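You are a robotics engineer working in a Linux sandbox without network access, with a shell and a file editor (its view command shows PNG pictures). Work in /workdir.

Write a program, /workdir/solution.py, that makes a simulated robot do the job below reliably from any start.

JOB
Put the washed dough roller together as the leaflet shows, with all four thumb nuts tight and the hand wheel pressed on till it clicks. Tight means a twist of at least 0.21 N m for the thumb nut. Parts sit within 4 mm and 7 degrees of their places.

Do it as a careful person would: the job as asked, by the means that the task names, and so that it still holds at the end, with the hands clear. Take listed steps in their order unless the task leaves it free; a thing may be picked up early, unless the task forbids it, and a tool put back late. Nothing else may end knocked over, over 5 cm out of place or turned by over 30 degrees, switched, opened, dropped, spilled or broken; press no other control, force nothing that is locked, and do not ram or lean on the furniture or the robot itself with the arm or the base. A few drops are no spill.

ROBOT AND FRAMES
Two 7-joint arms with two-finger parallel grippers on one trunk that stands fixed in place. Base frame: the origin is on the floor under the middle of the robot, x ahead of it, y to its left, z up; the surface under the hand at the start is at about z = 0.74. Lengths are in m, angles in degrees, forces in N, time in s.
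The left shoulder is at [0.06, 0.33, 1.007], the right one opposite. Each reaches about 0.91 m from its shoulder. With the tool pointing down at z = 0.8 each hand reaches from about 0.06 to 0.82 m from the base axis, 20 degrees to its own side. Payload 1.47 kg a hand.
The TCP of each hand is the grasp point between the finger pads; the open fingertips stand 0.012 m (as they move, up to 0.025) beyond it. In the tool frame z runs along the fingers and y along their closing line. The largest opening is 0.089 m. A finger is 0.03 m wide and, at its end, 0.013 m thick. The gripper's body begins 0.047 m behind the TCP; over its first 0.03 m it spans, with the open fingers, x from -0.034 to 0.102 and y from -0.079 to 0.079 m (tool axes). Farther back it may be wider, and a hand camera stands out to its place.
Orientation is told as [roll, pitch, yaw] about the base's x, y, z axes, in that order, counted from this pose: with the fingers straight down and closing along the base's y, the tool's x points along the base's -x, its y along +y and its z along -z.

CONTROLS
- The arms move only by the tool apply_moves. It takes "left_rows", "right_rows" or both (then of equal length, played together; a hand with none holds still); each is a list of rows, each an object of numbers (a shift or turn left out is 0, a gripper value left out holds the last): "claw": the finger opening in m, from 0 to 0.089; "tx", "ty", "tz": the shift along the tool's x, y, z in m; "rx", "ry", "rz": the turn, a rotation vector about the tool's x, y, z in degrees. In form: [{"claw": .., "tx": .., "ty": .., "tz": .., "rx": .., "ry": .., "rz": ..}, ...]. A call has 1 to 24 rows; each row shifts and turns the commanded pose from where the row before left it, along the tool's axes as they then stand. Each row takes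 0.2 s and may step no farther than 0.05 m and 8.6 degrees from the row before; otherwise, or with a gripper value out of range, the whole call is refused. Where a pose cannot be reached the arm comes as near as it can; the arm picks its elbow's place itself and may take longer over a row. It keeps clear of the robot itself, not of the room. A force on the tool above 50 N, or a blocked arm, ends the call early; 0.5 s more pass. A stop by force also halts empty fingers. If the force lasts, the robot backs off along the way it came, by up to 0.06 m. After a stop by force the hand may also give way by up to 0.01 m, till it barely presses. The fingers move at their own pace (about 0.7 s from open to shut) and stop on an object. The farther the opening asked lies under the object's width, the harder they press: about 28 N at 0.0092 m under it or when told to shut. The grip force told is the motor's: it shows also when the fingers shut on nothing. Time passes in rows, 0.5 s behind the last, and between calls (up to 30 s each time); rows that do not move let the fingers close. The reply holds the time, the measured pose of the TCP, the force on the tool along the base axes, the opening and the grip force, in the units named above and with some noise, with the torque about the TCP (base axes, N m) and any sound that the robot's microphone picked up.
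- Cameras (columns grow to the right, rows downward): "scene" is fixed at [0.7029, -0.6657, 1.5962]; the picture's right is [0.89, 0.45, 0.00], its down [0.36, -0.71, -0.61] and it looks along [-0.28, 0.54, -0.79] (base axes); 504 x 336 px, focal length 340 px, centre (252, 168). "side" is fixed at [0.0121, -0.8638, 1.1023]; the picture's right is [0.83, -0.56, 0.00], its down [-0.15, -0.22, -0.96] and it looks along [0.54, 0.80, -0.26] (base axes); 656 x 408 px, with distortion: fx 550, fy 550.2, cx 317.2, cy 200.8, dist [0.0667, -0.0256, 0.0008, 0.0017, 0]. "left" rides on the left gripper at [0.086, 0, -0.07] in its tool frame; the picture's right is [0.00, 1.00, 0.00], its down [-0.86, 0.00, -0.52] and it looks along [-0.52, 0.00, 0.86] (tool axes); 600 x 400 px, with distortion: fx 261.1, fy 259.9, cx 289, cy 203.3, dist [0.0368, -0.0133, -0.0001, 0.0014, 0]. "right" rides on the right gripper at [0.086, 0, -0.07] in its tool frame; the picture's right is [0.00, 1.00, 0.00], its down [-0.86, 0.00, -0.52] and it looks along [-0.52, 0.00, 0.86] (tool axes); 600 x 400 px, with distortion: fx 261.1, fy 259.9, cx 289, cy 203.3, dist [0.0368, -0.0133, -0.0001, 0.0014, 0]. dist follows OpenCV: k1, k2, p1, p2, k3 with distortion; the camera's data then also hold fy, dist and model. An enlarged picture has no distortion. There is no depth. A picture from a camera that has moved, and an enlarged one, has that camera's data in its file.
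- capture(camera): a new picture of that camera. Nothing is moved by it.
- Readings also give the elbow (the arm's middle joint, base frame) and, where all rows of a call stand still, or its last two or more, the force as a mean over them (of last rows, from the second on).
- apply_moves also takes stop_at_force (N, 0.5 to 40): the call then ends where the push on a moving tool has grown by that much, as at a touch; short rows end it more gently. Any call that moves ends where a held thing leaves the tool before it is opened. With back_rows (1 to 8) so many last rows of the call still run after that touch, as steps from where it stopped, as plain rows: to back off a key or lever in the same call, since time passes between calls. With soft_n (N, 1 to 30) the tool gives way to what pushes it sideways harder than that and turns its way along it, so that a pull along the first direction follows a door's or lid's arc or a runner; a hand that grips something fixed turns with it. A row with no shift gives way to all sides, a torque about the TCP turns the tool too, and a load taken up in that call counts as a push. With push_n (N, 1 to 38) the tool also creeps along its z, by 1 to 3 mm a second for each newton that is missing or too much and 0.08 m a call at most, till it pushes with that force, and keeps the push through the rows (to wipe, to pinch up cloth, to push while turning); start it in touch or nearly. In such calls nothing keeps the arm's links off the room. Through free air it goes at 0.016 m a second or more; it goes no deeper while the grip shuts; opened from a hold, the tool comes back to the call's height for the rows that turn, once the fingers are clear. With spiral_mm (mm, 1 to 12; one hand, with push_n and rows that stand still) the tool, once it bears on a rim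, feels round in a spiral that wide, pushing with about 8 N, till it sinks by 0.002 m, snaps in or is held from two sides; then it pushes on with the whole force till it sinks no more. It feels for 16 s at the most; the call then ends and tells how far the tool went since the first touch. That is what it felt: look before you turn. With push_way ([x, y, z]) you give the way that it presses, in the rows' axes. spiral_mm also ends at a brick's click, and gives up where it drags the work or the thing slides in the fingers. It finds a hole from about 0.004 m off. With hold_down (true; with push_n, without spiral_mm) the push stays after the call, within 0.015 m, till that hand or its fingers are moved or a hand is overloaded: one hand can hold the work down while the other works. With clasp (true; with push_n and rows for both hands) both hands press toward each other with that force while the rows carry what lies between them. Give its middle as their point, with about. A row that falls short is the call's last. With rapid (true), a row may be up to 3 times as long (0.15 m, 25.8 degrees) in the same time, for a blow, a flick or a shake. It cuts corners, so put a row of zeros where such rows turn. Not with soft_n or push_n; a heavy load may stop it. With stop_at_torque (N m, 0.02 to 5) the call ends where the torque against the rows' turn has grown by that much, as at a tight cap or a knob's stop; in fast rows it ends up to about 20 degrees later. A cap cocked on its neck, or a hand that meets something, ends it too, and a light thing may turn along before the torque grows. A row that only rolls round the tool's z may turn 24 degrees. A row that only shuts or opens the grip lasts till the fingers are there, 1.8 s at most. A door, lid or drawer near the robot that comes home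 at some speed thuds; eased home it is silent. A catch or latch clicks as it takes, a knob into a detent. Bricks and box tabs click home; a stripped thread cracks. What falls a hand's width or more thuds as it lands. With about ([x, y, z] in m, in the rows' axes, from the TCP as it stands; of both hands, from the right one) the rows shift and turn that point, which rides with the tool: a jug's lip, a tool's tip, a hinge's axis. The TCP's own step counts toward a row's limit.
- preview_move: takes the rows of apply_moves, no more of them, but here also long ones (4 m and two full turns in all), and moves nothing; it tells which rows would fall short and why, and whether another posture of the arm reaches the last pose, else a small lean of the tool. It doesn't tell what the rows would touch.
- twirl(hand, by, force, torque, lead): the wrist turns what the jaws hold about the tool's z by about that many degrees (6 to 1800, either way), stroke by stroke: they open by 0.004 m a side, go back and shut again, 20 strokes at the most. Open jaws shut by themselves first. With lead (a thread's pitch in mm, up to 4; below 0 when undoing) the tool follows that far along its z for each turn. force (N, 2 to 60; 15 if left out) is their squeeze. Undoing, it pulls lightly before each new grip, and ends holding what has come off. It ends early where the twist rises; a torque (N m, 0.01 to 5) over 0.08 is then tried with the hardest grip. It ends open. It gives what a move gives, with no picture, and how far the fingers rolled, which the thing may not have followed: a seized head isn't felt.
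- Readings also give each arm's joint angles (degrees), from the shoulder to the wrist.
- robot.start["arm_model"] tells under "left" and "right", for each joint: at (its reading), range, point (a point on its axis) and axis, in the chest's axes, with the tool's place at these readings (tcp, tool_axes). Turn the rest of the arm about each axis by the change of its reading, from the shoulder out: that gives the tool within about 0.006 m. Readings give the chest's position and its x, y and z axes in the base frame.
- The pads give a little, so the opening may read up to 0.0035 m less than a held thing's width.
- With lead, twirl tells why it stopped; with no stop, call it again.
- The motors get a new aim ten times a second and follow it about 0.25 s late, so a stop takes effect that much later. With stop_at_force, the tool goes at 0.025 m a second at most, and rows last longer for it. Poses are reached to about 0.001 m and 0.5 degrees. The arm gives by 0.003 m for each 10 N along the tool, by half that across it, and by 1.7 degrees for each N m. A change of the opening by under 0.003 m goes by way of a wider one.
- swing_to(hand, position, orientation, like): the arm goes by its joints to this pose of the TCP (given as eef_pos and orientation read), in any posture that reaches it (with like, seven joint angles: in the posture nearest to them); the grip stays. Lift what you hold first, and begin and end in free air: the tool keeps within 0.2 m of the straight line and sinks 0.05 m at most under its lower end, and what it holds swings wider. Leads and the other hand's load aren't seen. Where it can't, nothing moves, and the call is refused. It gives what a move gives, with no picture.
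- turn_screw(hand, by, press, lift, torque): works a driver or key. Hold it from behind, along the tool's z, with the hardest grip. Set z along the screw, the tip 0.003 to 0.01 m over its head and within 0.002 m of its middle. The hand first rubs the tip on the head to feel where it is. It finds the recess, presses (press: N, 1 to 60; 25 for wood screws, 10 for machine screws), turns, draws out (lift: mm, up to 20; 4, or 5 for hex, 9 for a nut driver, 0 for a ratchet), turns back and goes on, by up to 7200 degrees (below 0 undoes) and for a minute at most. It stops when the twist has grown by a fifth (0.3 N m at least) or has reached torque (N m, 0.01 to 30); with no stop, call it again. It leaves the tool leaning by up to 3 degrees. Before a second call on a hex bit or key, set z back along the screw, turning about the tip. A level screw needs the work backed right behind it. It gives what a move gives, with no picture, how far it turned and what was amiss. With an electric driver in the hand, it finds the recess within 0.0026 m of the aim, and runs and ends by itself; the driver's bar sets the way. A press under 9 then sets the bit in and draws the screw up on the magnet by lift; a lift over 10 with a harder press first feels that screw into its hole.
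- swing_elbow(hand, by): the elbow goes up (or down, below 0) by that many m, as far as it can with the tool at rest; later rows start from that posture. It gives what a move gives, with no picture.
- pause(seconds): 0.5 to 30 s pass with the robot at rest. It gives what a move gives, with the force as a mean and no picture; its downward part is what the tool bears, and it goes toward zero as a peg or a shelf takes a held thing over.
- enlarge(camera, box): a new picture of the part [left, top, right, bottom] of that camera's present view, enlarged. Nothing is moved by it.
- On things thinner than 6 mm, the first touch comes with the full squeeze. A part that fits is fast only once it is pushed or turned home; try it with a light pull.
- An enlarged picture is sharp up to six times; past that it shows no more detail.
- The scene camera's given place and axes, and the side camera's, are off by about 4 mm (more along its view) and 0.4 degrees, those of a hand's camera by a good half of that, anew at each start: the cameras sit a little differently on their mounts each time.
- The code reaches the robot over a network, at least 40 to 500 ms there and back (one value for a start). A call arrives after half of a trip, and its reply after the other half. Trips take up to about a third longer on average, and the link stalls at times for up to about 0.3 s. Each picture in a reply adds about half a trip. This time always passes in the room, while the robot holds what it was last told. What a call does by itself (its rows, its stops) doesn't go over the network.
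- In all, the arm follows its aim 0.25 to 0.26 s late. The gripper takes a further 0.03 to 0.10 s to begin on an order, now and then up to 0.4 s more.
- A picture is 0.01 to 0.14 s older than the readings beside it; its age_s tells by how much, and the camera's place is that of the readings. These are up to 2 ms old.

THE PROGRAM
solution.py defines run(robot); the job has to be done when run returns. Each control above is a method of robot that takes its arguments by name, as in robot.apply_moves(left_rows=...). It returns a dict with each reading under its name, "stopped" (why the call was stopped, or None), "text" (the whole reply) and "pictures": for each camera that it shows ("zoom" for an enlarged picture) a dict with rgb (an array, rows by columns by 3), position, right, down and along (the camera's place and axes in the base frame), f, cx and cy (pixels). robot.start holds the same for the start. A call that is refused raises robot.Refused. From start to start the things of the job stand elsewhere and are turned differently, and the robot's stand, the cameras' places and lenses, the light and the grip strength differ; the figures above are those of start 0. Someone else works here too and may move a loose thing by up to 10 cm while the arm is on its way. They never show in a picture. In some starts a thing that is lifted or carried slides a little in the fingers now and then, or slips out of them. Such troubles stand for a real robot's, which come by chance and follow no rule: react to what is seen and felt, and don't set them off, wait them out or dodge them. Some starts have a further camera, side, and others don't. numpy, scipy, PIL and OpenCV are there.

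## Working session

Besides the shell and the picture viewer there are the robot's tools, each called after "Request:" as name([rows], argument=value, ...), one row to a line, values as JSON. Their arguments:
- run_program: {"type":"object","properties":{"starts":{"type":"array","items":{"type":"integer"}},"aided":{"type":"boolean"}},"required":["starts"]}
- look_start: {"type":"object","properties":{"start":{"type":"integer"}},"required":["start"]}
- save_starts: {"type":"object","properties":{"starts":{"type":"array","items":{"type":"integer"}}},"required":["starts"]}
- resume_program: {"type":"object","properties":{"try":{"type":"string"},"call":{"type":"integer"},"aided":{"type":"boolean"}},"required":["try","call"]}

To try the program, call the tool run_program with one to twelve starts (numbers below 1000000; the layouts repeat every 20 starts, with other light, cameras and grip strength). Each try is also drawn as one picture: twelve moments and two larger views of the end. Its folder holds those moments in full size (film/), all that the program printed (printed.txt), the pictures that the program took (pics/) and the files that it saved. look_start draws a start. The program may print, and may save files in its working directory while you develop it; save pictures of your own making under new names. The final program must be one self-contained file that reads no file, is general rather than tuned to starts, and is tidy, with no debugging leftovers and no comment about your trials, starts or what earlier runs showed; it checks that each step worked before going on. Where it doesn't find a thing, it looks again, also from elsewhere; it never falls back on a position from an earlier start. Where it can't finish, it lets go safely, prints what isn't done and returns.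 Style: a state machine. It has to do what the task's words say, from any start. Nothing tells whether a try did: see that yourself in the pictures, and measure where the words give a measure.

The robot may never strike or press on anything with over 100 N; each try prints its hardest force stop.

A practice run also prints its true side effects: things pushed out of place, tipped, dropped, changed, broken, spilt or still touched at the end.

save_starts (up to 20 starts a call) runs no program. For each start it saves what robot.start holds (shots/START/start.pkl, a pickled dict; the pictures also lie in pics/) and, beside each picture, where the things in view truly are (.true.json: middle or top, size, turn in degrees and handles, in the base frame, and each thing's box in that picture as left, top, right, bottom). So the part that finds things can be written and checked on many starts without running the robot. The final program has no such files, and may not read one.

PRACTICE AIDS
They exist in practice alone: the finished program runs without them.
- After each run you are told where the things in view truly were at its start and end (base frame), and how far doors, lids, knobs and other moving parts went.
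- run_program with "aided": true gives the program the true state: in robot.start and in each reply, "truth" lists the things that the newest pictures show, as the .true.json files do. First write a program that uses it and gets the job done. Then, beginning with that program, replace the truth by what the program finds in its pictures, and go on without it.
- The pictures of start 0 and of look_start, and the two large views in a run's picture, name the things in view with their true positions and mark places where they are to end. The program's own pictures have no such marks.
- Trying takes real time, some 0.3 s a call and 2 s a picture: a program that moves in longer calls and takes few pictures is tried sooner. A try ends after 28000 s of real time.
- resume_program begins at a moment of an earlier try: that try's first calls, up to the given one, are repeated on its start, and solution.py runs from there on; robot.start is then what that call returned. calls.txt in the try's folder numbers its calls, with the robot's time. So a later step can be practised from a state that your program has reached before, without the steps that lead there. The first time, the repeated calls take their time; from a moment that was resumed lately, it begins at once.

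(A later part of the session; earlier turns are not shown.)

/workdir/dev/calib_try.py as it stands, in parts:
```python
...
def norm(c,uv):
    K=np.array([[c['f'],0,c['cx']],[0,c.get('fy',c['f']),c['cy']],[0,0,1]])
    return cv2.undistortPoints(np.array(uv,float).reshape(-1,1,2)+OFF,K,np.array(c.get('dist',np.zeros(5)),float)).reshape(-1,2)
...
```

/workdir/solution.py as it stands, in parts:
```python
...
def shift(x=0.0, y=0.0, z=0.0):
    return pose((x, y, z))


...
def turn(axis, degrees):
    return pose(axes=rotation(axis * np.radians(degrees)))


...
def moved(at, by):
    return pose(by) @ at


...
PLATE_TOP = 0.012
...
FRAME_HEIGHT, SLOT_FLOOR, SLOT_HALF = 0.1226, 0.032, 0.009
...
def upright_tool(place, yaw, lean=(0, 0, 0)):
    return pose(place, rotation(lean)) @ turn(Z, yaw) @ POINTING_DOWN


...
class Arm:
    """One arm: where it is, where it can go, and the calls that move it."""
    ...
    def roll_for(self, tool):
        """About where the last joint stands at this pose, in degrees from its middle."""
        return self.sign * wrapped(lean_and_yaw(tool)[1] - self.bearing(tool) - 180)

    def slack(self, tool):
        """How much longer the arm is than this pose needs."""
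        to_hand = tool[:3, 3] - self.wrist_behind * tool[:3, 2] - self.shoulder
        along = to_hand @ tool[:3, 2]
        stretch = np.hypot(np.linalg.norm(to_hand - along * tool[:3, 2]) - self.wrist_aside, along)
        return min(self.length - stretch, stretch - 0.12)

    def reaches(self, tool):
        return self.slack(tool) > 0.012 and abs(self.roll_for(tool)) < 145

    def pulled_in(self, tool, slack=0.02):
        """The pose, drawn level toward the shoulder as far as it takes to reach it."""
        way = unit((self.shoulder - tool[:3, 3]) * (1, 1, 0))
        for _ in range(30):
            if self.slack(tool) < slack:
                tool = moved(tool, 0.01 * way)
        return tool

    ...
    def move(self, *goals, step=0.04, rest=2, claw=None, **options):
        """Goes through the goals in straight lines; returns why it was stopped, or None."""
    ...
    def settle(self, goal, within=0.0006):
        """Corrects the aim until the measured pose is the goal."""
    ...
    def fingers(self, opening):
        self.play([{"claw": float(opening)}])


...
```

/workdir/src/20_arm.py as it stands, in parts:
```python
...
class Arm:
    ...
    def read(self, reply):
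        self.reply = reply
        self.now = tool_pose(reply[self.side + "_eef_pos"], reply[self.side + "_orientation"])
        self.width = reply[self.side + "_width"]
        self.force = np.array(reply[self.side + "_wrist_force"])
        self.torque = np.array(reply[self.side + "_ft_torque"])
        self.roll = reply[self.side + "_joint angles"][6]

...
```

```bash
cd /workdir && cat dev/dims.py dev/mos.py; ls runs runs/009_start4 runs/009_start4/pics
```

```text
import pickle,sys,time
for f in ('00_head','10_shapes','11_parts'): exec(open(f'/workdir/src/{f}.py').read())
from PIL import Image
np.set_printoptions(suppress=True,precision=2,linewidth=170)
S=pickle.load(open('runs/007_start0/shots.pkl','rb'))
a=np.radians(31.1)
NOM=pose((.086,0,-.07),np.array([[0,1,0],[-np.cos(a),0,-np.sin(a)],[-np.sin(a),0,np.cos(a)]]).T)
class V: pass
views=[]
for k,c in S.items():
    v=V(); v.name=k; v.cam=c['cam']; v.zoom='dist' not in c
    U,_,W=np.linalg.svd(np.array([c['right'],c['down'],c['along']]).T)
    v.given=pose(c['position'],U@W)
    v.K=np.array([[c['f'],0,c['cx']],[0,c.get('fy',c['f']),c['cy']],[0,0,1]])
    v.rgb=c['rgb'] if v.zoom else cv2.undistort(c['rgb'],v.K,np.array(c['dist'],float))
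    v.img=cv2.GaussianBlur(np.log(v.rgb.astype(np.float32)+25),(0,0),0.7)
    if v.cam!='side':
        v.tool=tool_pose(c['readings'][v.cam+'_eef_pos'],c['readings'][v.cam+'_orientation'])
        v.off=twist_between(v.given@inverse(NOM),v.tool)
    views.append(v)
for h in HANDS:
    off=np.mean([v.off for v in views if v.cam==h],0)
    for v in views:
        if v.cam==h: v.given=nudge(v.given@inverse(NOM),off)@NOM
def P(x,y,z,yaw): return shift(x,y,z)@turn(Z,yaw)
objs=[['base',P(.379,-.058,.74,95)],['steel roller',P(.381,.26,.769,-90)],['wooden roller',P(.456,.26,.769,-90)],['side frame',P(.56,-.24,.749,-90)],['side frame',P(.56,-.31,.749,-90)],
['gap block',P(.469,-.375,.765,-102)],['top block',P(.424,-.296,.762,27)],['top bar',P(.615,.185,.761,-90)@turn(Z,90)],['top bar',P(.615,.335,.761,0)],['feed table',P(.537,.288,.749,-99)],['feed table',P(.734,.276,.74,73)],['hand wheel',P(.561,-.405,.775,-90)],['thumb nut',P(.575,-.117,.74,0)],['thumb nut',P(.69,-.294,.74,0)]]
mount={c:np.eye(4) for c in('left','right','side')}
mount['left']=pose((.0006,.0017,.0012),rotation(np.radians([-.23,.18,-.1]))); mount['right']=pose((.0023,.003,-.0023),rotation(np.radians([0,-.1,-.16])))
pix=np.array([-.5]*4); mount['left']=pose((.00125,.0015,.001),rotation(np.radians([-.2,.13,-.24]))); mount['right']=pose((.0024,.0034,-.00266),rotation(np.radians([.09,-.09,-.26]))); mount['side']=pose((.004,-.0,.004),rotation(np.radians([.42,-.16,-.07])))
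try: objs,mount,pix=pickle.load(open('dev/dims_state.pkl','rb'))
except Exception: pass
def cam(v): return v.given@mount[v.cam]
def proj(v,Q): 
    return Q[:,:2]/Q[:,2:]*v.K[[0,1],[0,1]]+v.K[:2,2]+(pix[2:] if v.zoom else pix[:2])
def visible(v,name,T):
    sh=SHAPES[name]; C=cam(v); eye=carry(inverse(T),C[:3,3])
    w=eye-sh.points; w=unit(w); f1=(w*sh.first).sum(1); f2=(w*sh.second).sum(1)
    act=((f1*f2<0)|(sh.sharp&(f1>0)&(f2>0)))&~((sh.colours==HOLE)&(f1<0.1))
    i=np.nonzero(act)[0]; Pw=carry(T,sh.points[i]); Q=carry(inverse(C),Pw); ok=Q[:,2]>0.03
    uv=proj(v,Q); H,W=v.rgb.shape[:2]; ok&=(uv[:,0]>8)&(uv[:,0]<W-8)&(uv[:,1]>8)&(uv[:,1]<H-8)
    if v.cam!='side': ok&=Q[:,1]/Q[:,2]<0.16+0.6*(abs(Q[:,0]/Q[:,2])<0.3)
    i,Pw=i[ok],Pw[ok]
    if len(i)==0: return i
    ok=np.ones(len(i),bool)
    for n2,T2 in objs:
        Ti=inverse(T2); ok&=SHAPES[n2].entry(carry(Ti,C[:3,3]),carry(Ti,Pw))>1-0.0012/np.linalg.norm(Pw-C[:3,3],axis=1)
    return i[ok]
def measure(v,name,T,mm):
    sh=SHAPES[name]; i=visible(v,name,T)
    if len(i)<5: return None
    C=cam(v); Pw=carry(T,sh.points[i]); Q=carry(inverse(C),Pw); uv=proj(v,Q)
    t=unit(proj(v,carry(inverse(C),Pw+1e-4*sh.tangents[i]@T[:3,:3].T))-uv); n=np.c_[-t[:,1],t[:,0]]
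    ppm=v.K[0,0]/Q[:,2]/1000; sig=np.maximum(mm*ppm,1.0); L=int(np.ceil(sig.max()*2))+1
    d=np.arange(-L,L+.1,.5)
    prof=sum(cv2.remap(v.img,(uv[:,None]+d[None,:,None]*n[:,None]+k*t[:,None]).astype(np.float32),None,cv2.INTER_CUBIC) for k in(-1,0,1))/3
    g=np.linalg.norm(prof[:,2:]-prof[:,:-2],axis=2); d=d[1:-1]
    pk=np.zeros_like(g); pk[:,1:-1]=g[:,1:-1]*((g[:,1:-1]>=g[:,2:])&(g[:,1:-1]>g[:,:-2]))
    sc=np.sqrt(pk)*np.exp(-.5*(d/sig[:,None])**2); j=sc.argmax(1).clip(1,len(d)-2); r=np.arange(len(i))
    a,b,c=g[r,j-1],g[r,j],g[r,j+1]; e=d[j]+.5*(.5*(a-c)/np.minimum(a-2*b+c,-1e-6)).clip(-1,1)
    w=np.clip((b-.03)/.1,0,1)/(1+(e/sig*2)**2)**2
    Jc=np.c_[n*v.K[0,0]/Q[:,2:],-(n*Q[:,:2]).sum(1)*v.K[0,0]/Q[:,2]**2]
    return dict(i=i,e=e,w=w,Jc=Jc,Q=Q,Jw=Jc@C[:3,:3].T,Pw=Pw,n=n,ppm=ppm)
# size unknowns: one per (shape, class of plane), shared among mirror images
keys={}
def plane_keys(name):
    sh=SHAPES[name]; out=[]
    for p,n1,n2,col in zip(sh.points,sh.first,sh.second,sh.colours):
        row=[]
        for which,n in enumerate((n1,n2)):
            if col==HOLE:
                if which==0: row.append([((name,'z',round(1000*(p[2]*n[2]),1)),1)]); continue
                c=p+n*0.0045; ax=int(np.argmax(abs(c[:2])))
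                row.append([((name,'hole r'),-1)]+([((name,'hole at'),n[ax]*np.sign(c[ax]))] if name!='thumb nut' else [])); continue
            ax=int(np.argmax(abs(n)))
            if abs(n[ax])>.9999:
                val=p[ax]*n[ax]
                lab='xyz'[ax]
                if (ax==2 and 'block' not in name and name!='top bar') or (ax==0 and name in('steel roller','hand wheel')): lab+='+' if n[ax]>0 else '-'
                if name=='top bar' and ax==2: lab='z'
                row.append([((name,lab,round(1000*val,1)),1)])
            elif name=='base':
                rod=abs(p[0])>.07; c=np.array([FRAME_X,ROD_Y] if rod else [PEG_X,PEG_Y])*np.sign(p[:2]); r=round(1000*np.linalg.norm(p[:2]-c)*2)/2
                tag='rod' if rod else 'peg'
                row.append([((name,tag+' r',r if abs(n[2])<.01 else 'cone'),1),((name,tag+' x'),n[0]*np.sign(p[0])),((name,tag+' y'),n[1]*np.sign(p[1]))])
            elif 'roller' in name or name=='hand wheel':
                hd=name=='hand wheel' and col==RED; r=round(1000*np.linalg.norm(p[1:]-[0,.017*hd])*2)/2
                row.append([((name,'r',r if abs(n[0])<.01 else 'cone'),1)]+([((name,'handle z'),n[2])] if hd else []))
            elif name=='thumb nut': row.append([((name,'r',round(1000*np.linalg.norm(p[:2]))),1)])
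            else: row.append([((name,'chamfer'),1)])
        out.append(row)
    return out
D={}
for name,sh in SHAPES.items():
    pk=plane_keys(name); ent=[]
    for k,row in enumerate(pk):
        M=np.linalg.pinv(np.array([sh.first[k],sh.second[k],sh.tangents[k]]))
        for which in(0,1):
            for key,coef in row[which]:
                if key[1]=='z' and name in('side frame','feed table','thumb nut'): key=(name,'z+' if key[2]>0 else 'z-',key[2]+0.0)
                ent.append((k,keys.setdefault(key,len(keys)),M[:,which]*coef))
    D[name]=ent
NK=len(keys); Dm={}
for name,ent in D.items():
    A=np.zeros((len(SHAPES[name].points),3,NK),np.float32)
    for k,j,vec in ent: A[k,:,j]+=vec
    Dm[name]=A
cams=list(mount); NO=len(objs); N=4*NO+18+4+NK
def solve(mm,sizes):
    global pix
    Hh=np.zeros((N,N)); b=np.zeros(N); res=[]
    for v in views:
        for oi,(name,T) in enumerate(objs):
            m=measure(v,name,T,mm)
            if m is None: continue
            J=np.zeros((len(m['e']),N))
            J[:,4*oi:4*oi+3]=m['Jw']; J[:,4*oi+3]=np.cross(m['Pw']-T[:3,3],m['Jw'])[:,2]
            ci=4*NO+6*cams.index(v.cam); J[:,ci:ci+3]=-m['Jc']; J[:,ci+3:ci+6]=-np.cross(m['Q'],m['Jc'])
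            k=4*NO+18+2*v.zoom; J[:,k:k+2]=m['n']
            J[:,4*NO+22:]=np.einsum('ni,nik->nk',m['Jw']@T[:3,:3],Dm[name][m['i']])
            w=m['w']/(0.4**2+(0.15*m['ppm'])**2)*(.3 if v.cam=='side' else 1)
            Hh+=J.T@(J*w[:,None]); b+=J.T@(w*m['e']); res+=list(abs(m['e'][m['w']>.2]))
    pr=np.r_[np.tile([1/.01,1/.01,1/.00003,1/.05],NO),np.tile([1/.003]*3+[1/.01]*3,3),[1]*4,[1/sizes]*NK]
    for key,j in keys.items():
        if key[1:]==('z-',0.0) or key==('hand wheel','x+',7.0) or key==('steel roller','x-',68.5): pr[4*NO+22+j]=1e6
    cov=np.linalg.inv(Hh+np.diag(pr**2)); x=cov@b
    for oi in range(NO): objs[oi][1]=nudge(objs[oi][1],np.r_[x[4*oi:4*oi+3],0,0,x[4*oi+3]*(objs[oi][0]!='thumb nut')])
    for ci,c in enumerate(cams): k=4*NO+6*ci; mount[c]=mount[c]@pose(x[k:k+3],rotation(x[k+3:k+6]))
    pix=pix+x[4*NO+18:4*NO+22]
    print('mm',mm,'median px',np.median(res).round(3),'pix',pix)
    return x[4*NO+22:],np.sqrt(np.diag(cov))[4*NO+22:]
def overlay(names):
    fs=[]
    for v in views:
        if v.name in names:
            im=v.rgb.copy()
            for name,T in objs:
                i=visible(v,name,T)
                if len(i):
                    for u in proj(v,carry(inverse(cam(v))@T,SHAPES[name].points[i])): cv2.circle(im,(int(u[0]*16),int(u[1]*16)),16,(255,0,255),-1,cv2.LINE_AA,4)
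            Image.fromarray(im).save(f'dev/s7/o{v.name}.png')
if __name__=='__main__':
    for mm in map(float,sys.argv[1].split(',')): x,sd=solve(mm,.002)
    for n,T in objs: print(n,(T[:3,3]*1000).round(1),round(heading(T),2),end='; ')
    print()
    for c in cams: print(c,mount[c][:3,3]*1000,np.degrees(rotation_vector(mount[c][:3,:3])))
    last=None
    for key,j in sorted(keys.items(),key=lambda kv:str(kv[0])):
        if key[0]!=last: print('\n'+key[0],end=': '); last=key[0]
        if sd[j]<.0006: print(*key[1:],f'{x[j]*1000:+.2f}',end=' | ')
    pickle.dump((objs,mount,pix),open('dev/dims_state.pkl','wb'))
    overlay([v.name for v in views])
import sys, numpy as np, cv2
from PIL import Image
# usage: mos.py out cols cellw files...
out,cols,w=sys.argv[1],int(sys.argv[2]),int(sys.argv[3])
ims=[Image.open(f).convert('RGB') for f in sys.argv[4:]]
ims=[np.array(i.resize((w,round(i.height*w/i.width)),Image.LANCZOS)) for i in ims]
for i,f in zip(ims,sys.argv[4:]): cv2.putText(i,f.split('/')[-1][:-4],(3,14),0,0.5,(255,255,0),1)
rows=[]
for k in range(0,len(ims),cols):
    r=ims[k:k+cols]; h=max(i.shape[0] for i in r)
    c=np.zeros((h,w*cols,3),np.uint8)
    for j,i in enumerate(r): c[:i.shape[0],j*w:(j+1)*w]=i
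    rows.append(c)
Image.fromarray(np.vstack(rows)).save(out)
runs:
002_start1
003_start0
004_start0
005_start0
006_start0
007_start0
008_start1
008_start19
008_start5
009_start10
009_start11
009_start12
009_start15
009_start18
009_start19
009_start4
009_start6
009_start7
009_start8

runs/009_start4:
calls.txt
film
film.png
pics
printed.txt
solution.py
survey.pkl

runs/009_start4/pics:
000_left.json
000_left.png
000_right.json
000_right.png
000_scene.json
000_scene.png
000_side.json
000_side.png
004_left.json
004_left.png
006_left.json
006_left.png
009_left.json
009_left.png
011_left.json
011_left.png
014_left.json
014_left.png
018_right.json
018_right.png
021_right.json
021_right.png
023_right.json
023_right.png
026_right.json
026_right.png
028_right.json
028_right.png
```

```bash
cd /workdir && cat src/00_head.py src/10_shapes.py
```

```text
"""Assembles the dough roller with two arms, guided by the hand cameras and by touch."""
import functools
import itertools
from dataclasses import dataclass, field

import cv2
import numpy as np
from scipy import ndimage
from scipy.spatial import ConvexHull
from scipy.spatial.transform import Rotation

X, Y, Z = np.eye(3)
HANDS = ("left", "right")


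# ------------------------------------------------------------------ poses (4 x 4 matrices)

def pose(place=(0, 0, 0), axes=None):
    result = np.eye(4)
    result[:3, 3] = place
    if axes is not None:
        result[:3, :3] = axes
    return result


def shift(x=0.0, y=0.0, z=0.0):
    return pose((x, y, z))


def rotation(vector):
    return cv2.Rodrigues(np.asarray(vector, float))[0]


def turn(axis, degrees):
    return pose(axes=rotation(axis * np.radians(degrees)))


def rotation_vector(axes):
    return Rotation.from_matrix(axes).as_rotvec()


def inverse(at):
    return pose(-at[:3, :3].T @ at[:3, 3], at[:3, :3].T)


def carry(at, points):
    return np.asarray(points) @ at[:3, :3].T + at[:3, 3]


def moved(at, by):
    return pose(by) @ at


def nudge(at, twist):
    """The pose shifted by twist[:3] and turned about its own origin by twist[3:], in base axes."""
    return pose(at[:3, 3] + twist[:3], rotation(twist[3:]) @ at[:3, :3])


def twist_between(start, end):
    return np.r_[end[:3, 3] - start[:3, 3], rotation_vector(end[:3, :3] @ start[:3, :3].T)]


def apart(first, second):
    """Distance in m and angle in degrees between two poses."""
    twist = twist_between(first, second)
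    return np.linalg.norm(twist[:3]), np.degrees(np.linalg.norm(twist[3:]))


def heading(at):
    return np.degrees(np.arctan2(at[1, 0], at[0, 0]))


def unit(vector):
    return vector / np.maximum(np.linalg.norm(vector, axis=-1, keepdims=True), 1e-12)


POINTING_DOWN = turn(Y, 180)


def tool_pose(place, orientation):
    axes = Rotation.from_euler("xyz", orientation, degrees=True).as_matrix()
    return pose(place, axes) @ POINTING_DOWN


# ------------------------------------------------------------------ shapes

class Solid:
    """A convex body: its corners, its planes (n . p + d <= 0 inside) and its edges."""

    def __init__(self, corners, colour=None):
        corners = np.array(corners, float)
        hull = ConvexHull(corners)
        self.colour = colour
        self.corners = corners[hull.vertices]
        _, first, face = np.unique(np.round(hull.equations, 5) + 0.0, axis=0,
                                   return_index=True, return_inverse=True)
        self.planes = hull.equations[first]
        self.edges = []
        for i, neighbours in enumerate(hull.neighbors):
            for k, j in enumerate(neighbours):
                if i < j and face[i] != face[j]:
                    start, end = corners[np.delete(hull.simplices[i], k)]
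                    self.edges.append((start, end, self.planes[face[i], :3], self.planes[face[j], :3]))
        self.middle = (corners.min(0) + corners.max(0)) / 2
        self.radius = np.linalg.norm(corners - self.middle, axis=1).max()

    def gap(self, points):
        """A lower bound on each point's distance from the body; below zero inside it."""
        return (points @ self.planes[:, :3].T + self.planes[:, 3]).max(-1)

    def entry(self, eye, targets):
        """How far along each line from the eye to its target the body begins (inf if it is missed)."""
        ways = targets - eye
        result = np.full(len(ways), np.inf)
        near = np.linalg.norm(np.cross(unit(ways), self.middle - eye), axis=1) < self.radius
        if near.any():
            rate = ways[near] @ self.planes[:, :3].T
            rate[np.abs(rate) < 1e-12] = 1e-12
            crossing = -(self.planes[:, :3] @ eye + self.planes[:, 3]) / rate
            enter = np.where(rate < 0, crossing, -np.inf).max(1)
            leave = np.where(rate > 0, crossing, np.inf).min(1)
            result[near] = np.where((enter < leave) & (enter > 0), enter, np.inf)
        return result


def box(xs, ys, zs, colour=None):
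    return Solid(list(itertools.product(xs, ys, zs)), colour)


def span(half):
    return -half, half


def circle(axis, middle, radius, sides):
    angles = (np.arange(sides) + 0.5) * 2 * np.pi / sides
    first, second = np.roll(axis, 1), np.roll(axis, 2)
    return middle + radius * (np.outer(np.cos(angles), first) + np.outer(np.sin(angles), second))


def turned(axis, through, profile, colour=None):
    """A convex body of revolution; the profile lists (place along the axis, radius)."""
    sides = 40 if max(radius for _, radius in profile) > 0.012 else 20
    return Solid(np.vstack([circle(axis, through + axis * along, radius, sides)
                            for along, radius in profile]), colour)


class Shape:
    """A thing made of solids, with points along its edges and round the mouths of its holes."""

    def __init__(self, solids, holes=(), spacing=0.002):
        self.solids = solids
        self.corners = np.vstack([solid.corners for solid in solids])
        rows, colours = [], []
        for solid in solids:
            own = []
            for start, end, first, second in solid.edges:
                count = max(1, round(np.linalg.norm(end - start) / spacing))
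                for share in (np.arange(count) + 0.5) / count:
                    own.append((start + share * (end - start), unit(end - start), first, second))
            own = np.array(own)
            free = np.ones(len(own), bool)
            for other in solids:
                if other is not solid:
                    for out, back in ((2, 3), (3, 2)):
                        probe = own[:, 0] + 2e-4 * own[:, out] - 1e-4 * own[:, back]
                        free &= other.gap(probe) > 0
            rows.extend(own[free])
            colours += [solid.colour] * free.sum()
        for axis, middle, radius in holes:
            for point in circle(np.abs(axis), np.array(middle), radius, 16):
                inward = unit(middle - point)
                rows.append((point, np.cross(axis, inward), axis, inward))
                colours.append(HOLE)
        self.points, self.tangents, self.first, self.second = np.array(rows).transpose(1, 0, 2)
        self.colours = np.array(colours)
        self.sharp = (self.first * self.second).sum(1) < 0.6

    def gap(self, points):
        return np.min([solid.gap(points) for solid in self.solids], 0)

    def entry(self, eye, targets):
        return np.min([solid.entry(eye, targets) for solid in self.solids], 0)


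HOLE, RED, GREEN, YELLOW, BLUE, ORANGE, WHITE, STEEL, BLACK = range(9)
SIGNS = (-1, 1)
```

```bash
cd /workdir && python dev/mos.py dev/v.png 3 600 $(ls runs/009_start4/pics/0[0-9][0-9]_left.png runs/009_start4/pics/0[0-9][0-9]_right.png) && cat runs/009_start*/printed.txt | head -40
```

```text
right (0.5, np.float64(-0.17400000000000002), 0.74) 90 None 0.0043 0.2 roll -81.2 -74 slack 0.179
```

View /workdir/dev/v.png

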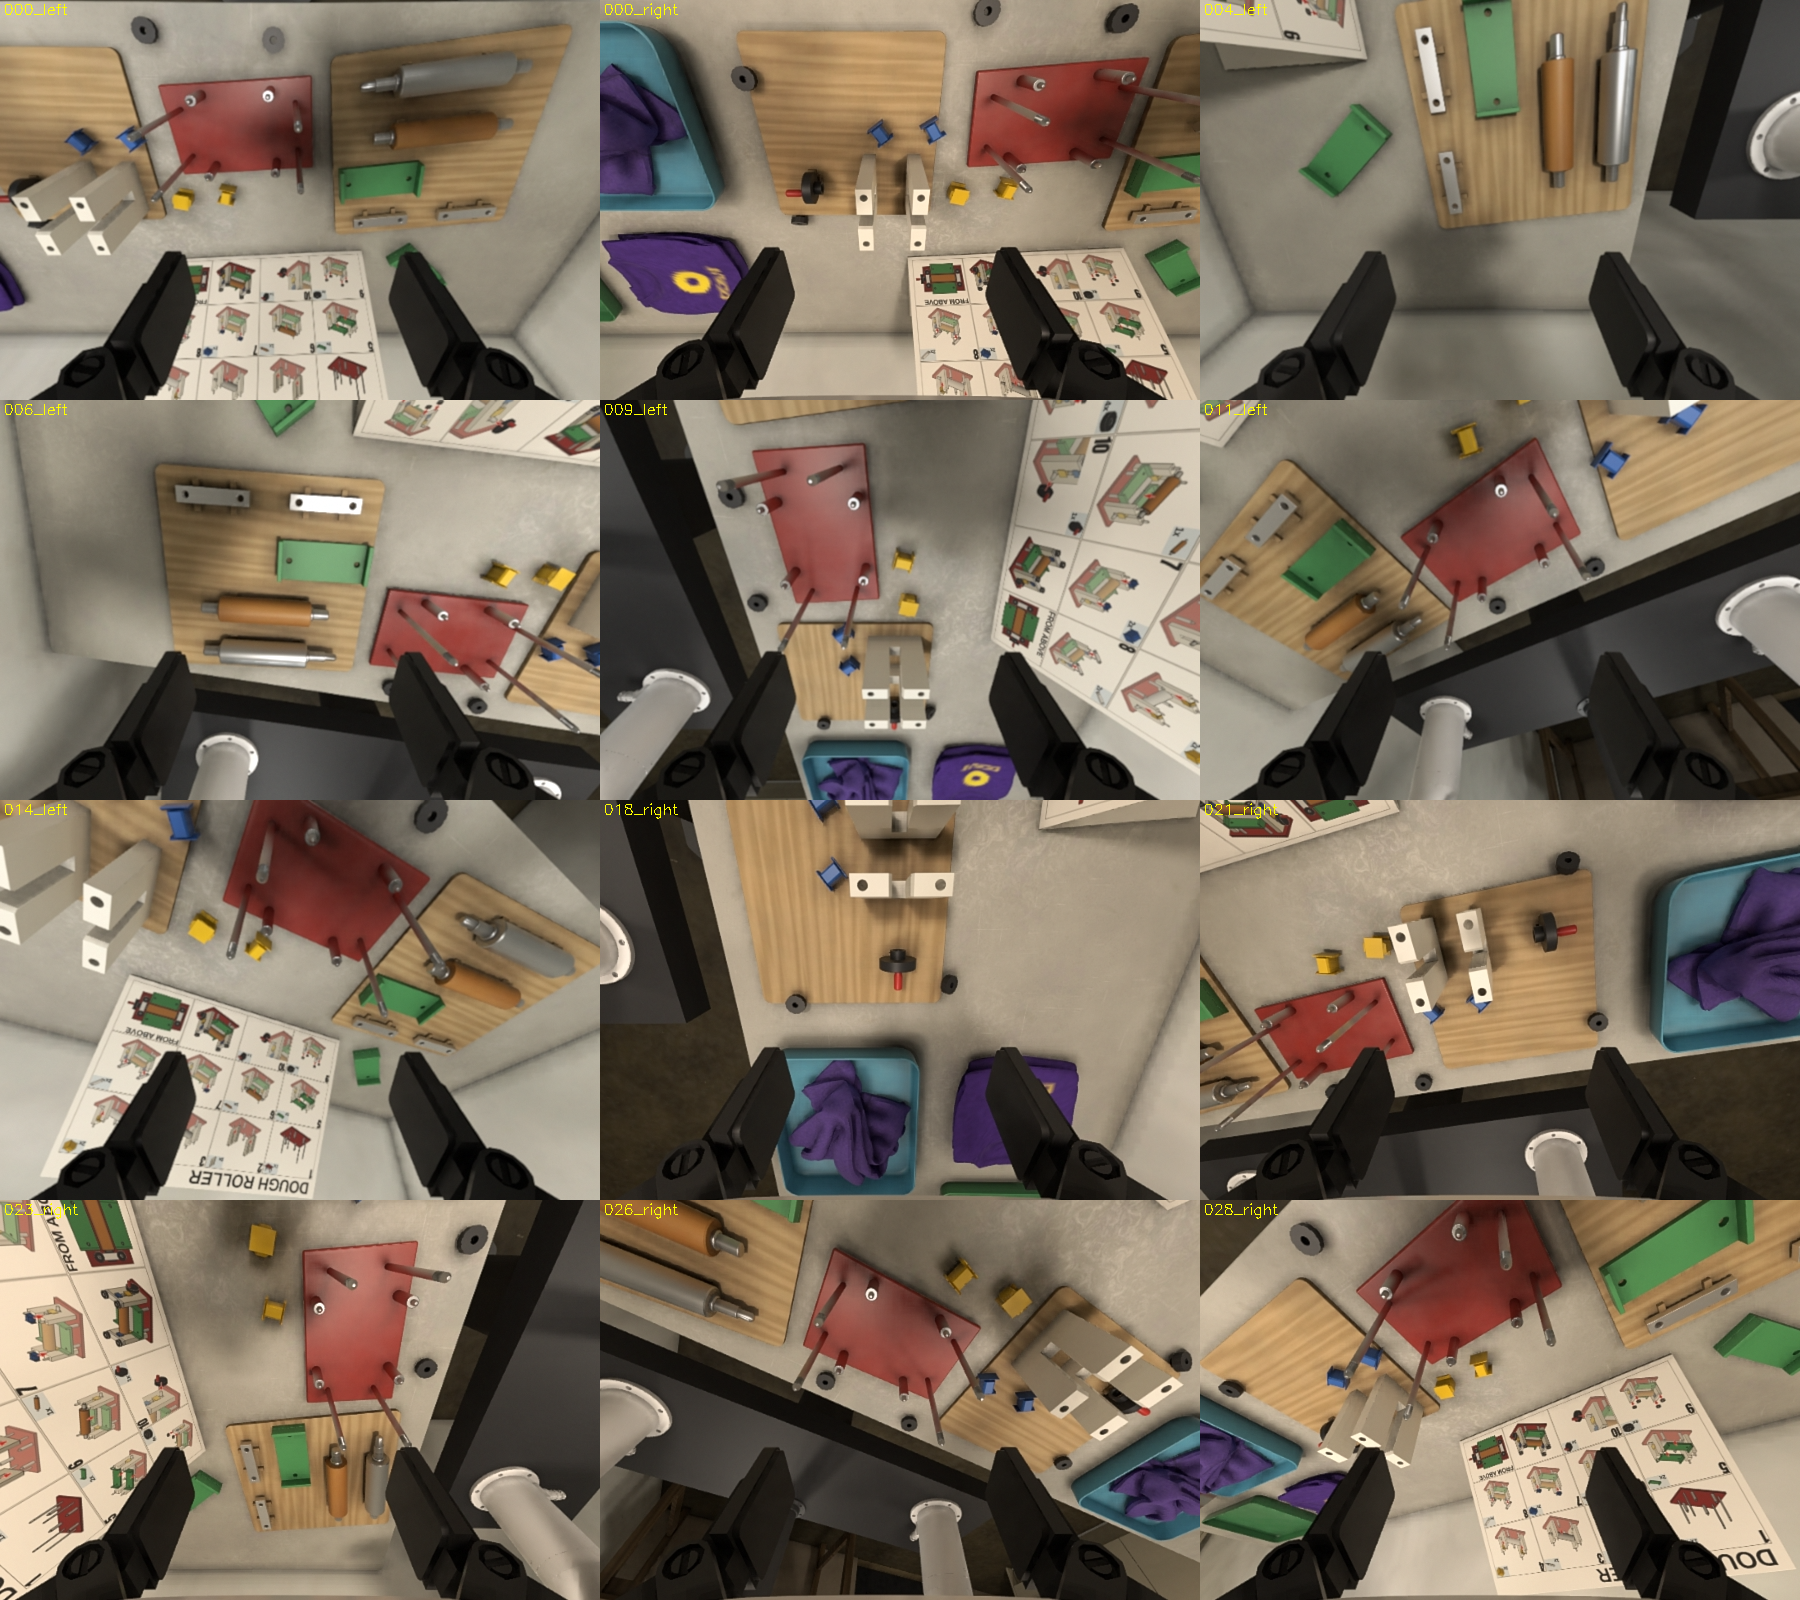

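```bash
cd /workdir && python - <<'E'
import json,pickle,numpy as np
d=json.load(open('shots/0/pics/000_scene.true.json'))
for t in (d if isinstance(d,list) else d['things']): print({k:v for k,v in t.items() if k not in('box',)})
objs,mount,pix=pickle.load(open('dev/dims_state.pkl','rb'))
for n,T in objs: print(n,T[:3,3].round(4),np.degrees(np.arctan2(T[1,0],T[0,0])).round(1))
E
cat runs/009_start4/calls.txt | head -8
```

```text
{'name': 'roller base', 'centre': [0.379, -0.058, 0.821], 'size': [0.22, 0.14, 0.162], 'yaw': 95.0, 'tilt': 0, 'foot_top_z': [0.74, 0.902]}
{'name': 'steel roller', 'centre': [0.381, 0.25, 0.769], 'size': [0.04, 0.04, 0.215], 'yaw': -180.0, 'tilt': 90, 'foot_top_z': [0.748, 0.79]}
{'name': 'wooden roller', 'centre': [0.456, 0.26, 0.769], 'size': [0.04, 0.04, 0.194], 'yaw': -180.0, 'tilt': 90, 'foot_top_z': [0.748, 0.79]}
{'name': 'side frame', 'centre': [0.56, -0.24, 0.81], 'size': [0.02, 0.096, 0.123], 'yaw': -90.0, 'tilt': 0, 'foot_top_z': [0.749, 0.872]}
{'name': 'gap block', 'centre': [0.469, -0.375, 0.765], 'size': [0.028, 0.028, 0.032], 'yaw': -102.0, 'tilt': 0, 'foot_top_z': [0.749, 0.781]}
{'name': 'top block', 'centre': [0.732, -0.353, 0.753], 'size': [0.028, 0.028, 0.026], 'yaw': -149.0, 'tilt': 0, 'foot_top_z': [0.74, 0.766]}
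{'name': 'top bar', 'centre': [0.615, 0.335, 0.761], 'size': [0.02, 0.096, 0.01], 'yaw': -180.0, 'tilt': 0, 'foot_top_z': [0.756, 0.766]}
{'name': 'feed table', 'centre': [0.734, 0.276, 0.753], 'size': [0.132, 0.058, 0.026], 'yaw': 73.0, 'tilt': 0, 'foot_top_z': [0.74, 0.766]}
{'name': 'side frame', 'centre': [0.56, -0.31, 0.81], 'size': [0.02, 0.096, 0.123], 'yaw': -90.0, 'tilt': 0, 'foot_top_z': [0.749, 0.872]}
{'name': 'gap block', 'centre': [0.518, -0.172, 0.756], 'size': [0.028, 0.028, 0.032], 'yaw': 53.0, 'tilt': 0, 'foot_top_z': [0.74, 0.772]}
{'name': 'top block', 'centre': [0.424, -0.296, 0.762], 'size': [0.028, 0.028, 0.026], 'yaw': 27.0, 'tilt': 0, 'foot_top_z': [0.749, 0.775]}
{'name': 'top bar', 'centre': [0.615, 0.185, 0.761], 'size': [0.02, 0.096, 0.01], 'yaw': -180.0, 'tilt': 0, 'foot_top_z': [0.756, 0.766]}
{'name': 'feed table', 'centre': [0.537, 0.288, 0.762], 'size': [0.132, 0.058, 0.026], 'yaw': -99.0, 'tilt': 0, 'foot_top_z': [0.749, 0.775]}
{'name': 'hand wheel', 'centre': [0.561, -0.412, 0.775], 'size': [0.052, 0.052, 0.052], 'yaw': 178.0, 'tilt': 90, 'foot_top_z': [0.748, 0.801]}
{'name': 'thumb nut', 'centre': [0.69, -0.294, 0.747], 'size': [0.03, 0.03, 0.015], 'yaw': -169.0, 'tilt': 0, 'foot_top_z': [0.74, 0.755]}
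{'name': 'thumb nut', 'centre': [0.575, -0.117, 0.747], 'size': [0.03, 0.03, 0.015], 'yaw': -59.0, 'tilt': 0, 'foot_top_z': [0.74, 0.755]}
base [ 0.3789 -0.0581  0.7394] 94.6
steel roller [0.3805 0.2587 0.7686] -89.9
wooden roller [0.4556 0.2598 0.7683] -89.9
side frame [ 0.56   -0.2399  0.7493] -90.0
side frame [ 0.56   -0.3098  0.7493] -90.0
gap block [ 0.4692 -0.3747  0.7651] -102.6
top block [ 0.4242 -0.2959  0.7619] 26.7
top bar [0.6151 0.1852 0.7603] -0.0
top bar [0.6152 0.3355 0.7601] 0.1
feed table [0.5369 0.2883 0.7487] -99.1
feed table [0.7344 0.276  0.7398] 73.3
hand wheel [ 0.5607 -0.4042  0.7747] -89.8
thumb nut [ 0.5752 -0.1172  0.74  ] 0.0
thumb nut [ 0.6903 -0.2938  0.7401] 0.0
1 3.8 s apply_moves
2 7.5 s apply_moves
3 7.8 s capture
4 11.9 s apply_moves
5 12.3 s capture
6 15.9 s apply_moves
7 16.3 s capture
8 21.0 s apply_moves
```

View /workdir/start0/pics/000_scene.png

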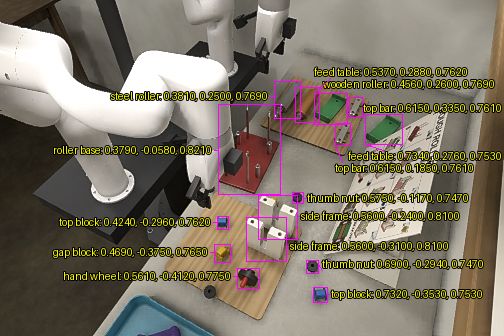

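```bash
mkdir -p /workdir/dev && cd /workdir && cat > build.sh <<'E'
#!/bin/bash
# build.sh [extra files...] : src/*.py (+ extras) -> solution.py
cd /workdir; cat src/[0-9]*.py "$@" > solution.py; python -m py_compile solution.py && wc -l solution.py
E
chmod +x build.sh
cat > dev/proto_lib.py <<'E'


import pickle
class View:
    def __init__(s,cam,p): s.p=p
def P(x,y,z,yaw): return shift(x,y,z)@turn(Z,yaw)
BASE=P(.379,-.058,.74,94.6)
def grip(place,yaw,tilt=0): return upright_tool(place,yaw)@turn(Y,tilt)
def say(a,tag):
    r=a.reply
    print(f"{tag}: t={r['time_s']} pos={np.round(a.now[:3,3],4)} F={a.force} T={a.torque} w={a.width} ff={r[a.side+'_finger_force']} stop={r['stopped']} |",[l for l in r['text'].split('\n') if 'sound' in l.lower() or 'heard' in l.lower()])
def high(T,z=1.0): return moved(T,(0,0,z-T[2,3]))
def pick(a,T,width,z=1.0,open_by=.02):
    assert a.reaches(T),(a.slack(T),a.roll_for(T))
    a.move(a.pulled_in(high(a.now,max(z,a.now[2,3]))),a.pulled_in(high(T,z)),moved(T,(0,0,.05)),claw=min(.089,width+open_by))
    a.settle(moved(T,(0,0,.05)))
    a.move(T,step=.01,stop_at_force=6); a.settle(T); say(a,'at pick')
    a.fingers(0); say(a,'closed')
    a.move(moved(a.now,(0,0,.03)),step=.015,rest=4); say(a,'lifted')
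    a.move(a.pulled_in(high(T,z)))
def place(a,T,above,width,z=1.0,open_by=.012,over=.003,force=8):
    assert a.reaches(T),(a.slack(T),a.roll_for(T))
    pre=moved(T,(0,0,above))
    a.move(a.pulled_in(high(T,z)),pre); a.settle(pre); say(a,'above')
    a.robot.capture(camera=a.side)
    a.move(moved(T,(0,0,-over)),step=.01,stop_at_force=force); say(a,'down'); print('   off',np.round(1000*(a.now[:3,3]-T[:3,3]),1))
    a.robot.capture(camera='side')
    a.fingers(width+open_by); say(a,'opened')
    a.move(moved(a.now,(0,0,.06)),stop_at_force=8); say(a,'up')
    a.move(a.pulled_in(high(T,z)))
def park(a): a.move(a.pulled_in(high(a.now,1.06)),upright_tool((.26,-.058+a.sign*.38,1.08),100*a.sign))
def best(a,opts): return min([o for o in opts if a.reaches(o)] or opts,key=lambda o:abs(a.roll_for(o)))
E
cat > dev/p1.py <<'E'
def run(robot):
    L,R=Arm(robot,'left'),Arm(robot,'right')
    park(L)
    for y,x in((-.31,.085),(-.24,-.085)):
        F=P(.56,y,.749,-90); zt=FRAME_HEIGHT-.015
        pick(R,best(R,[F@grip((0,0,zt),k) for k in(90,-90)]),.02,z=1.04)
        place(R,best(R,[BASE@shift(x,0,PLATE_TOP)@grip((0,0,zt),k) for k in(90,-90)]),.158,.02,z=1.04)
    park(R)
    S=P(.3805,.2595,.769,-90); g=grip((0,0,.012),180,0)
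    g=grip((0,0,.010),0,0)
    print(L.roll_for(S@g),L.roll_for(BASE@turn(Z,180)@shift(0,0,.052)@g))
    g=grip((-.015,0,.010),180,-15)
    print(L.roll_for(S@g),L.roll_for(BASE@turn(Z,180)@shift(0,0,.052)@g))
    print(R.reply['text'])
E
./build.sh dev/proto_lib.py dev/p1.py
```

```text
491 solution.py
```

Request:
run_program(starts=[0], aided=true)

```text
start 0: the program ran to its end; ended at 88 s after 40 calls; force stops 0; side effects: none; picture: runs/010_start0/film.png
truly, at the start (base frame, m): roller base middle [0.379, -0.058, 0.821], turned 95.0 degrees; steel roller middle [0.381, 0.25, 0.769], turned -180.0 degrees; wooden roller middle [0.456, 0.26, 0.769], turned -180.0 degrees; side frame middle [0.56, -0.24, 0.81], turned -90.0 degrees; gap block middle [0.469, -0.375, 0.765], turned -102.0 degrees; top block middle [0.732, -0.353, 0.753], turned -149.0 degrees; top bar middle [0.615, 0.335, 0.761], turned -180.0 degrees; feed table middle [0.734, 0.276, 0.753], turned 73.0 degrees; side frame middle [0.56, -0.31, 0.81], turned -90.0 degrees; gap block middle [0.518, -0.172, 0.756], turned 53.0 degrees; top block middle [0.424, -0.296, 0.762], turned 27.0 degrees; top bar middle [0.615, 0.185, 0.761], turned -180.0 degrees; feed table middle [0.537, 0.288, 0.762], turned -99.0 degrees; hand wheel middle [0.561, -0.412, 0.775], turned 178.0 degrees; thumb nut middle [0.69, -0.294, 0.747], turned -169.0 degrees; thumb nut middle [0.575, -0.117, 0.747], turned -59.0 degrees
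truly, at the end (base frame, m): roller base middle [0.379, -0.058, 0.821], turned 95.0 degrees; steel roller middle [0.381, 0.25, 0.769], turned -180.0 degrees; wooden roller middle [0.456, 0.26, 0.769], turned -180.0 degrees; side frame middle [0.386, -0.142, 0.815], turned -86.0 degrees; gap block middle [0.469, -0.375, 0.765], turned -102.0 degrees; top block middle [0.732, -0.353, 0.753], turned -149.0 degrees; top bar middle [0.615, 0.335, 0.761], turned -180.0 degrees; feed table middle [0.734, 0.276, 0.753], turned 73.0 degrees; side frame middle [0.56, -0.309, 0.81], turned -90.0 degrees; gap block middle [0.518, -0.172, 0.756], turned 53.0 degrees; top block middle [0.424, -0.296, 0.762], turned 27.0 degrees; top bar middle [0.615, 0.185, 0.761], turned -180.0 degrees; feed table middle [0.537, 0.288, 0.762], turned -99.0 degrees; hand wheel middle [0.559, -0.412, 0.775], turned 2.0 degrees; thumb nut middle [0.69, -0.294, 0.747], turned -169.0 degrees; thumb nut middle [0.575, -0.117, 0.747], turned -59.0 degrees
ne | []
lifted: t=24.9 pos=[ 0.5599 -0.3101  0.8871] F=[-0.3 -0.4 -1. ] T=[-0.01 -0.02  0.  ] w=0.0202 ff=28.1 stop=None | []
above: t=35.4 pos=[0.3713 0.027  1.0177] F=[0.1 0.4 0.6] T=[0.   0.   0.01] w=0.0 ff=22.4 stop=None | []
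down: t=43.4 pos=[0.3711 0.0268 0.8559] F=[-0.4  0.3 -0.1] T=[-0.02  0.    0.  ] w=0.0 ff=23.4 stop=None | []
   off [-1.1  0.1 -3.7]
opened: t=45.0 pos=[0.3712 0.0268 0.8561] F=[ 0.2 -0.4 -0.5] T=[-0.03 -0.02  0.02] w=0.0318 ff=0.0 stop=None | []
up: t=48.6 pos=[0.3716 0.0267 0.9163] F=[0.9 0.2 0.4] T=[ 0.01  0.01 -0.01] w=0.0318 ff=0.1 stop=None | []
at pick: t=62.1 pos=[ 0.5601 -0.2396  0.857 ] F=[0.2 0.4 0.1] T=[ 0.    0.01 -0.01] w=0.0398 ff=0.1 stop=None | []
closed: t=63.5 pos=[ 0.5601 -0.2395  0.857 ] F=[-0.3  0.   0.7] T=[ 0.01  0.   -0.01] w=0.0202 ff=27.5 stop=None | []
lifted: t=65.6 pos=[ 0.5601 -0.241   0.8869] F=[ 1.1  0.  -2.4] T=[0.02 0.   0.  ] w=0.0202 ff=28.1 stop=None | []
above: t=71.4 pos=[ 0.3858 -0.1431  1.0175] F=[-0.8  0.4 -1.8] T=[ 0.01 -0.01  0.  ] w=0.0202 ff=27.7 stop=None | []
down: t=77.6 pos=[ 0.3866 -0.1417  0.9014] F=[-0.4  0.2  0.9] T=[0.02 0.01 0.02] w=0.0 ff=22.8 stop=stopped in row 14 (right hand): the force on the tool changed by as much as was asked; the commanded pose now lies on the row's line, as far along as the tool got | []
   off [ 0.8  1.  41.8]
opened: t=79.2 pos=[ 0.3866 -0.1417  0.9012] F=[-0.9  0.1  0. ] T=[ 0.02 -0.02 -0.01] w=0.0321 ff=0.0 stop=None | []
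up: t=82.8 pos=[ 0.3862 -0.1423  0.9614] F=[ 0.  -1.   0.3] T=[0.03 0.04 0.01] w=0.0321 ff=0.1 stop=None | []
102.384915366006 145.15810010781757
-80.19604960291377 -35.84390624601619
time_s: 87.7
left_eef_pos: [0.2598, 0.3227, 1.0793]
left_orientation: [-0.1, 0.0, 99.8]
left_wrist_force: [0.4, 0.1, 0.8]
left_mean force: [0.13, -0.23, -0.18]
left_ft_torque: [0.01, 0.01, 0.01]
left_width: 0.0889
left_finger_force: 0.0
left_joint angles: [4.4, -55.2, -1.2, 139.9, -1.0, 95.1, -76.6]
left_elbow: [-0.1513, 0.3479, 1.2179]
right_eef_pos: [0.259, -0.4384, 1.0786]
right_orientation: [-0.2, 0.1, -99.9]
right_wrist_force: [0.0, 0.8, -0.1]
right_mean force: [-0.27, -0.82, -0.09]
right_ft_torque: [-0.01, -0.02, -0.03]
right_width: 0.0321
right_finger_force: 0.1
right_joint angles: [58.4, -78.4, -32.7, 132.5, -36.6, 118.3, -48.5]
right_elbow: [-0.0627, -0.5848, 1.1096]
right joints allow a turn about the tool's z of: [360.0, -170.0]
chest position: [0.0001, -0.0001, 1.0069]
chest axes: [[1.0, 0.0, 0.0], [0.0, 1.0, 0.0], [0.0, 0.0, 1.0]]
```

```bash
cd /workdir && head -5 runs/010_start0/printed.txt; cat runs/010_start0/calls.txt | tr '\n' ';'; ls runs/010_start0/pics; python dev/mos.py dev/v.png 2 700 $(ls runs/010_start0/pics/0[0-9][0-9]_*.png | grep -v 000_)
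```

```text
at pick: t=21.5 pos=[ 0.5598 -0.3096  0.857 ] F=[ 0.4  0.5 -0.2] T=[-0.03 -0.02  0.03] w=0.0396 ff=0.0 stop=None | []
closed: t=22.7 pos=[ 0.56   -0.3101  0.857 ] F=[-0.5 -0.9 -0.5] T=[-0.03  0.01 -0.04] w=0.0202 ff=27.9 stop=None | []
lifted: t=24.9 pos=[ 0.5599 -0.3101  0.8871] F=[-0.3 -0.4 -1. ] T=[-0.01 -0.02  0.  ] w=0.0202 ff=28.1 stop=None | []
above: t=35.4 pos=[0.3713 0.027  1.0177] F=[0.1 0.4 0.6] T=[0.   0.   0.01] w=0.0 ff=22.4 stop=None | []
down: t=43.4 pos=[0.3711 0.0268 0.8559] F=[-0.4  0.3 -0.1] T=[-0.02  0.    0.  ] w=0.0 ff=23.4 stop=None | []
1 3.9 s apply_moves;2 9.5 s apply_moves;3 11.5 s apply_moves;4 12.8 s apply_moves;5 16.0 s apply_moves;6 17.4 s apply_moves;7 18.8 s apply_moves;8 20.1 s apply_moves;9 21.5 s apply_moves;10 22.7 s apply_moves;11 24.9 s apply_moves;12 27.0 s apply_moves;13 28.0 s apply_moves;14 31.2 s apply_moves;15 32.6 s apply_moves;16 34.0 s apply_moves;17 35.4 s apply_moves;18 35.6 s capture;19 43.4 s apply_moves;20 43.7 s capture;21 45.0 s apply_moves;22 48.6 s apply_moves;23 50.6 s apply_moves;24 54.8 s apply_moves;25 56.1 s apply_moves;26 59.3 s apply_moves;27 60.7 s apply_moves;28 62.1 s apply_moves;29 63.5 s apply_moves;30 65.6 s apply_moves;31 67.6 s apply_moves;32 70.0 s apply_moves;33 71.4 s apply_moves;34 71.6 s capture;35 77.6 s apply_moves;36 77.9 s capture;37 79.2 s apply_moves;38 82.8 s apply_moves;39 84.3 s apply_moves;40 87.7 s apply_moves;000_left.json
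000_left.png
000_right.json
000_right.png
000_scene.json
000_scene.png
000_side.json
000_side.png
023_right.json
023_right.png
026_side.json
026_side.png
044_right.json
044_right.png
047_side.json
047_side.png
```

View /workdir/runs/010_start0/film.png

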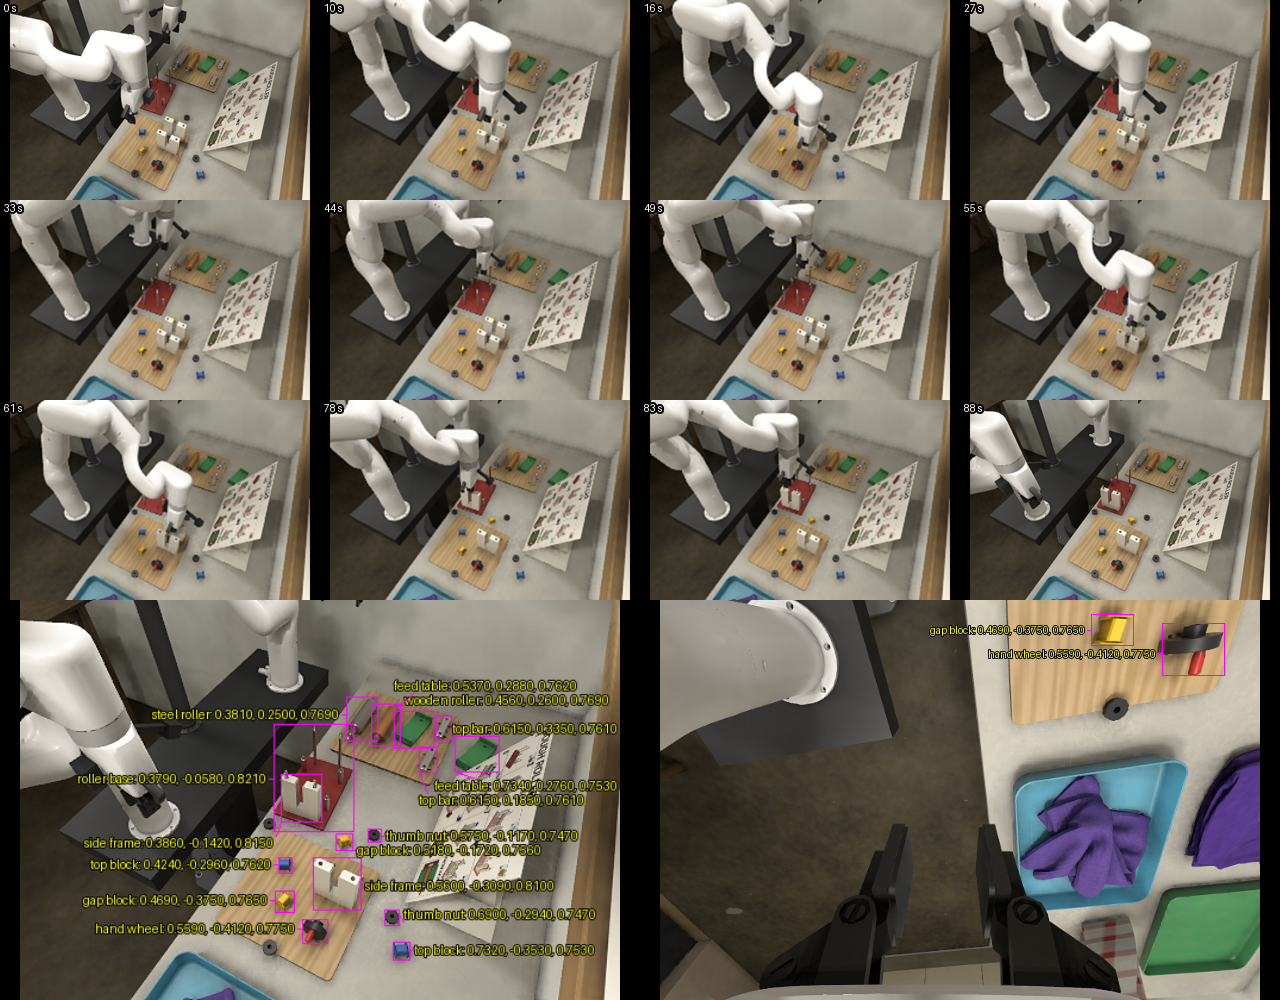

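```bash
cd /workdir && cat >> dev/proto_lib.py <<'E'
def tr(a,name,near):
    ts=[t for t in a.reply['truth'] if t['name']==name]
    if not ts: return None
    t=min(ts,key=lambda t:np.linalg.norm(np.array(t['centre'])-near))
    return t['centre'],t['yaw'],t['tilt']
E
cat > dev/p1.py <<'E'
def run(robot):
    L,R=Arm(robot,'left'),Arm(robot,'right')
    F=P(.56,-.31,.749,-90); zt=FRAME_HEIGHT-.015
    for off in(.0285,.018,.010,0):
        T=best(R,[F@grip((0,off,zt),k) for k in(90,-90)])
        if off>.02: R.move(high(R.now,1.02),high(T,1.02),claw=.04)
        R.move(moved(T,(0,0,.05))); R.move(T); R.settle(T)
        R.fingers(0); say(R,f'closed {off}'); print(tr(R,'side frame',T[:3,3]))
        R.move(moved(T,(0,0,.015)),step=.015,rest=3); say(R,'lifted'); print(tr(R,'side frame',T[:3,3]),R.reply.get('right_mean force'))
        for k in range(2):
            R.read(robot.pause(seconds=4)); print(R.width,R.force,R.torque,tr(R,'side frame',T[:3,3]))
        robot.capture(camera='right')
        R.move(moved(T,(0,0,-.002)),step=.01,stop_at_force=3); R.fingers(.04)
E
./build.sh dev/proto_lib.py dev/p1.py
```

```text
495 solution.py
```

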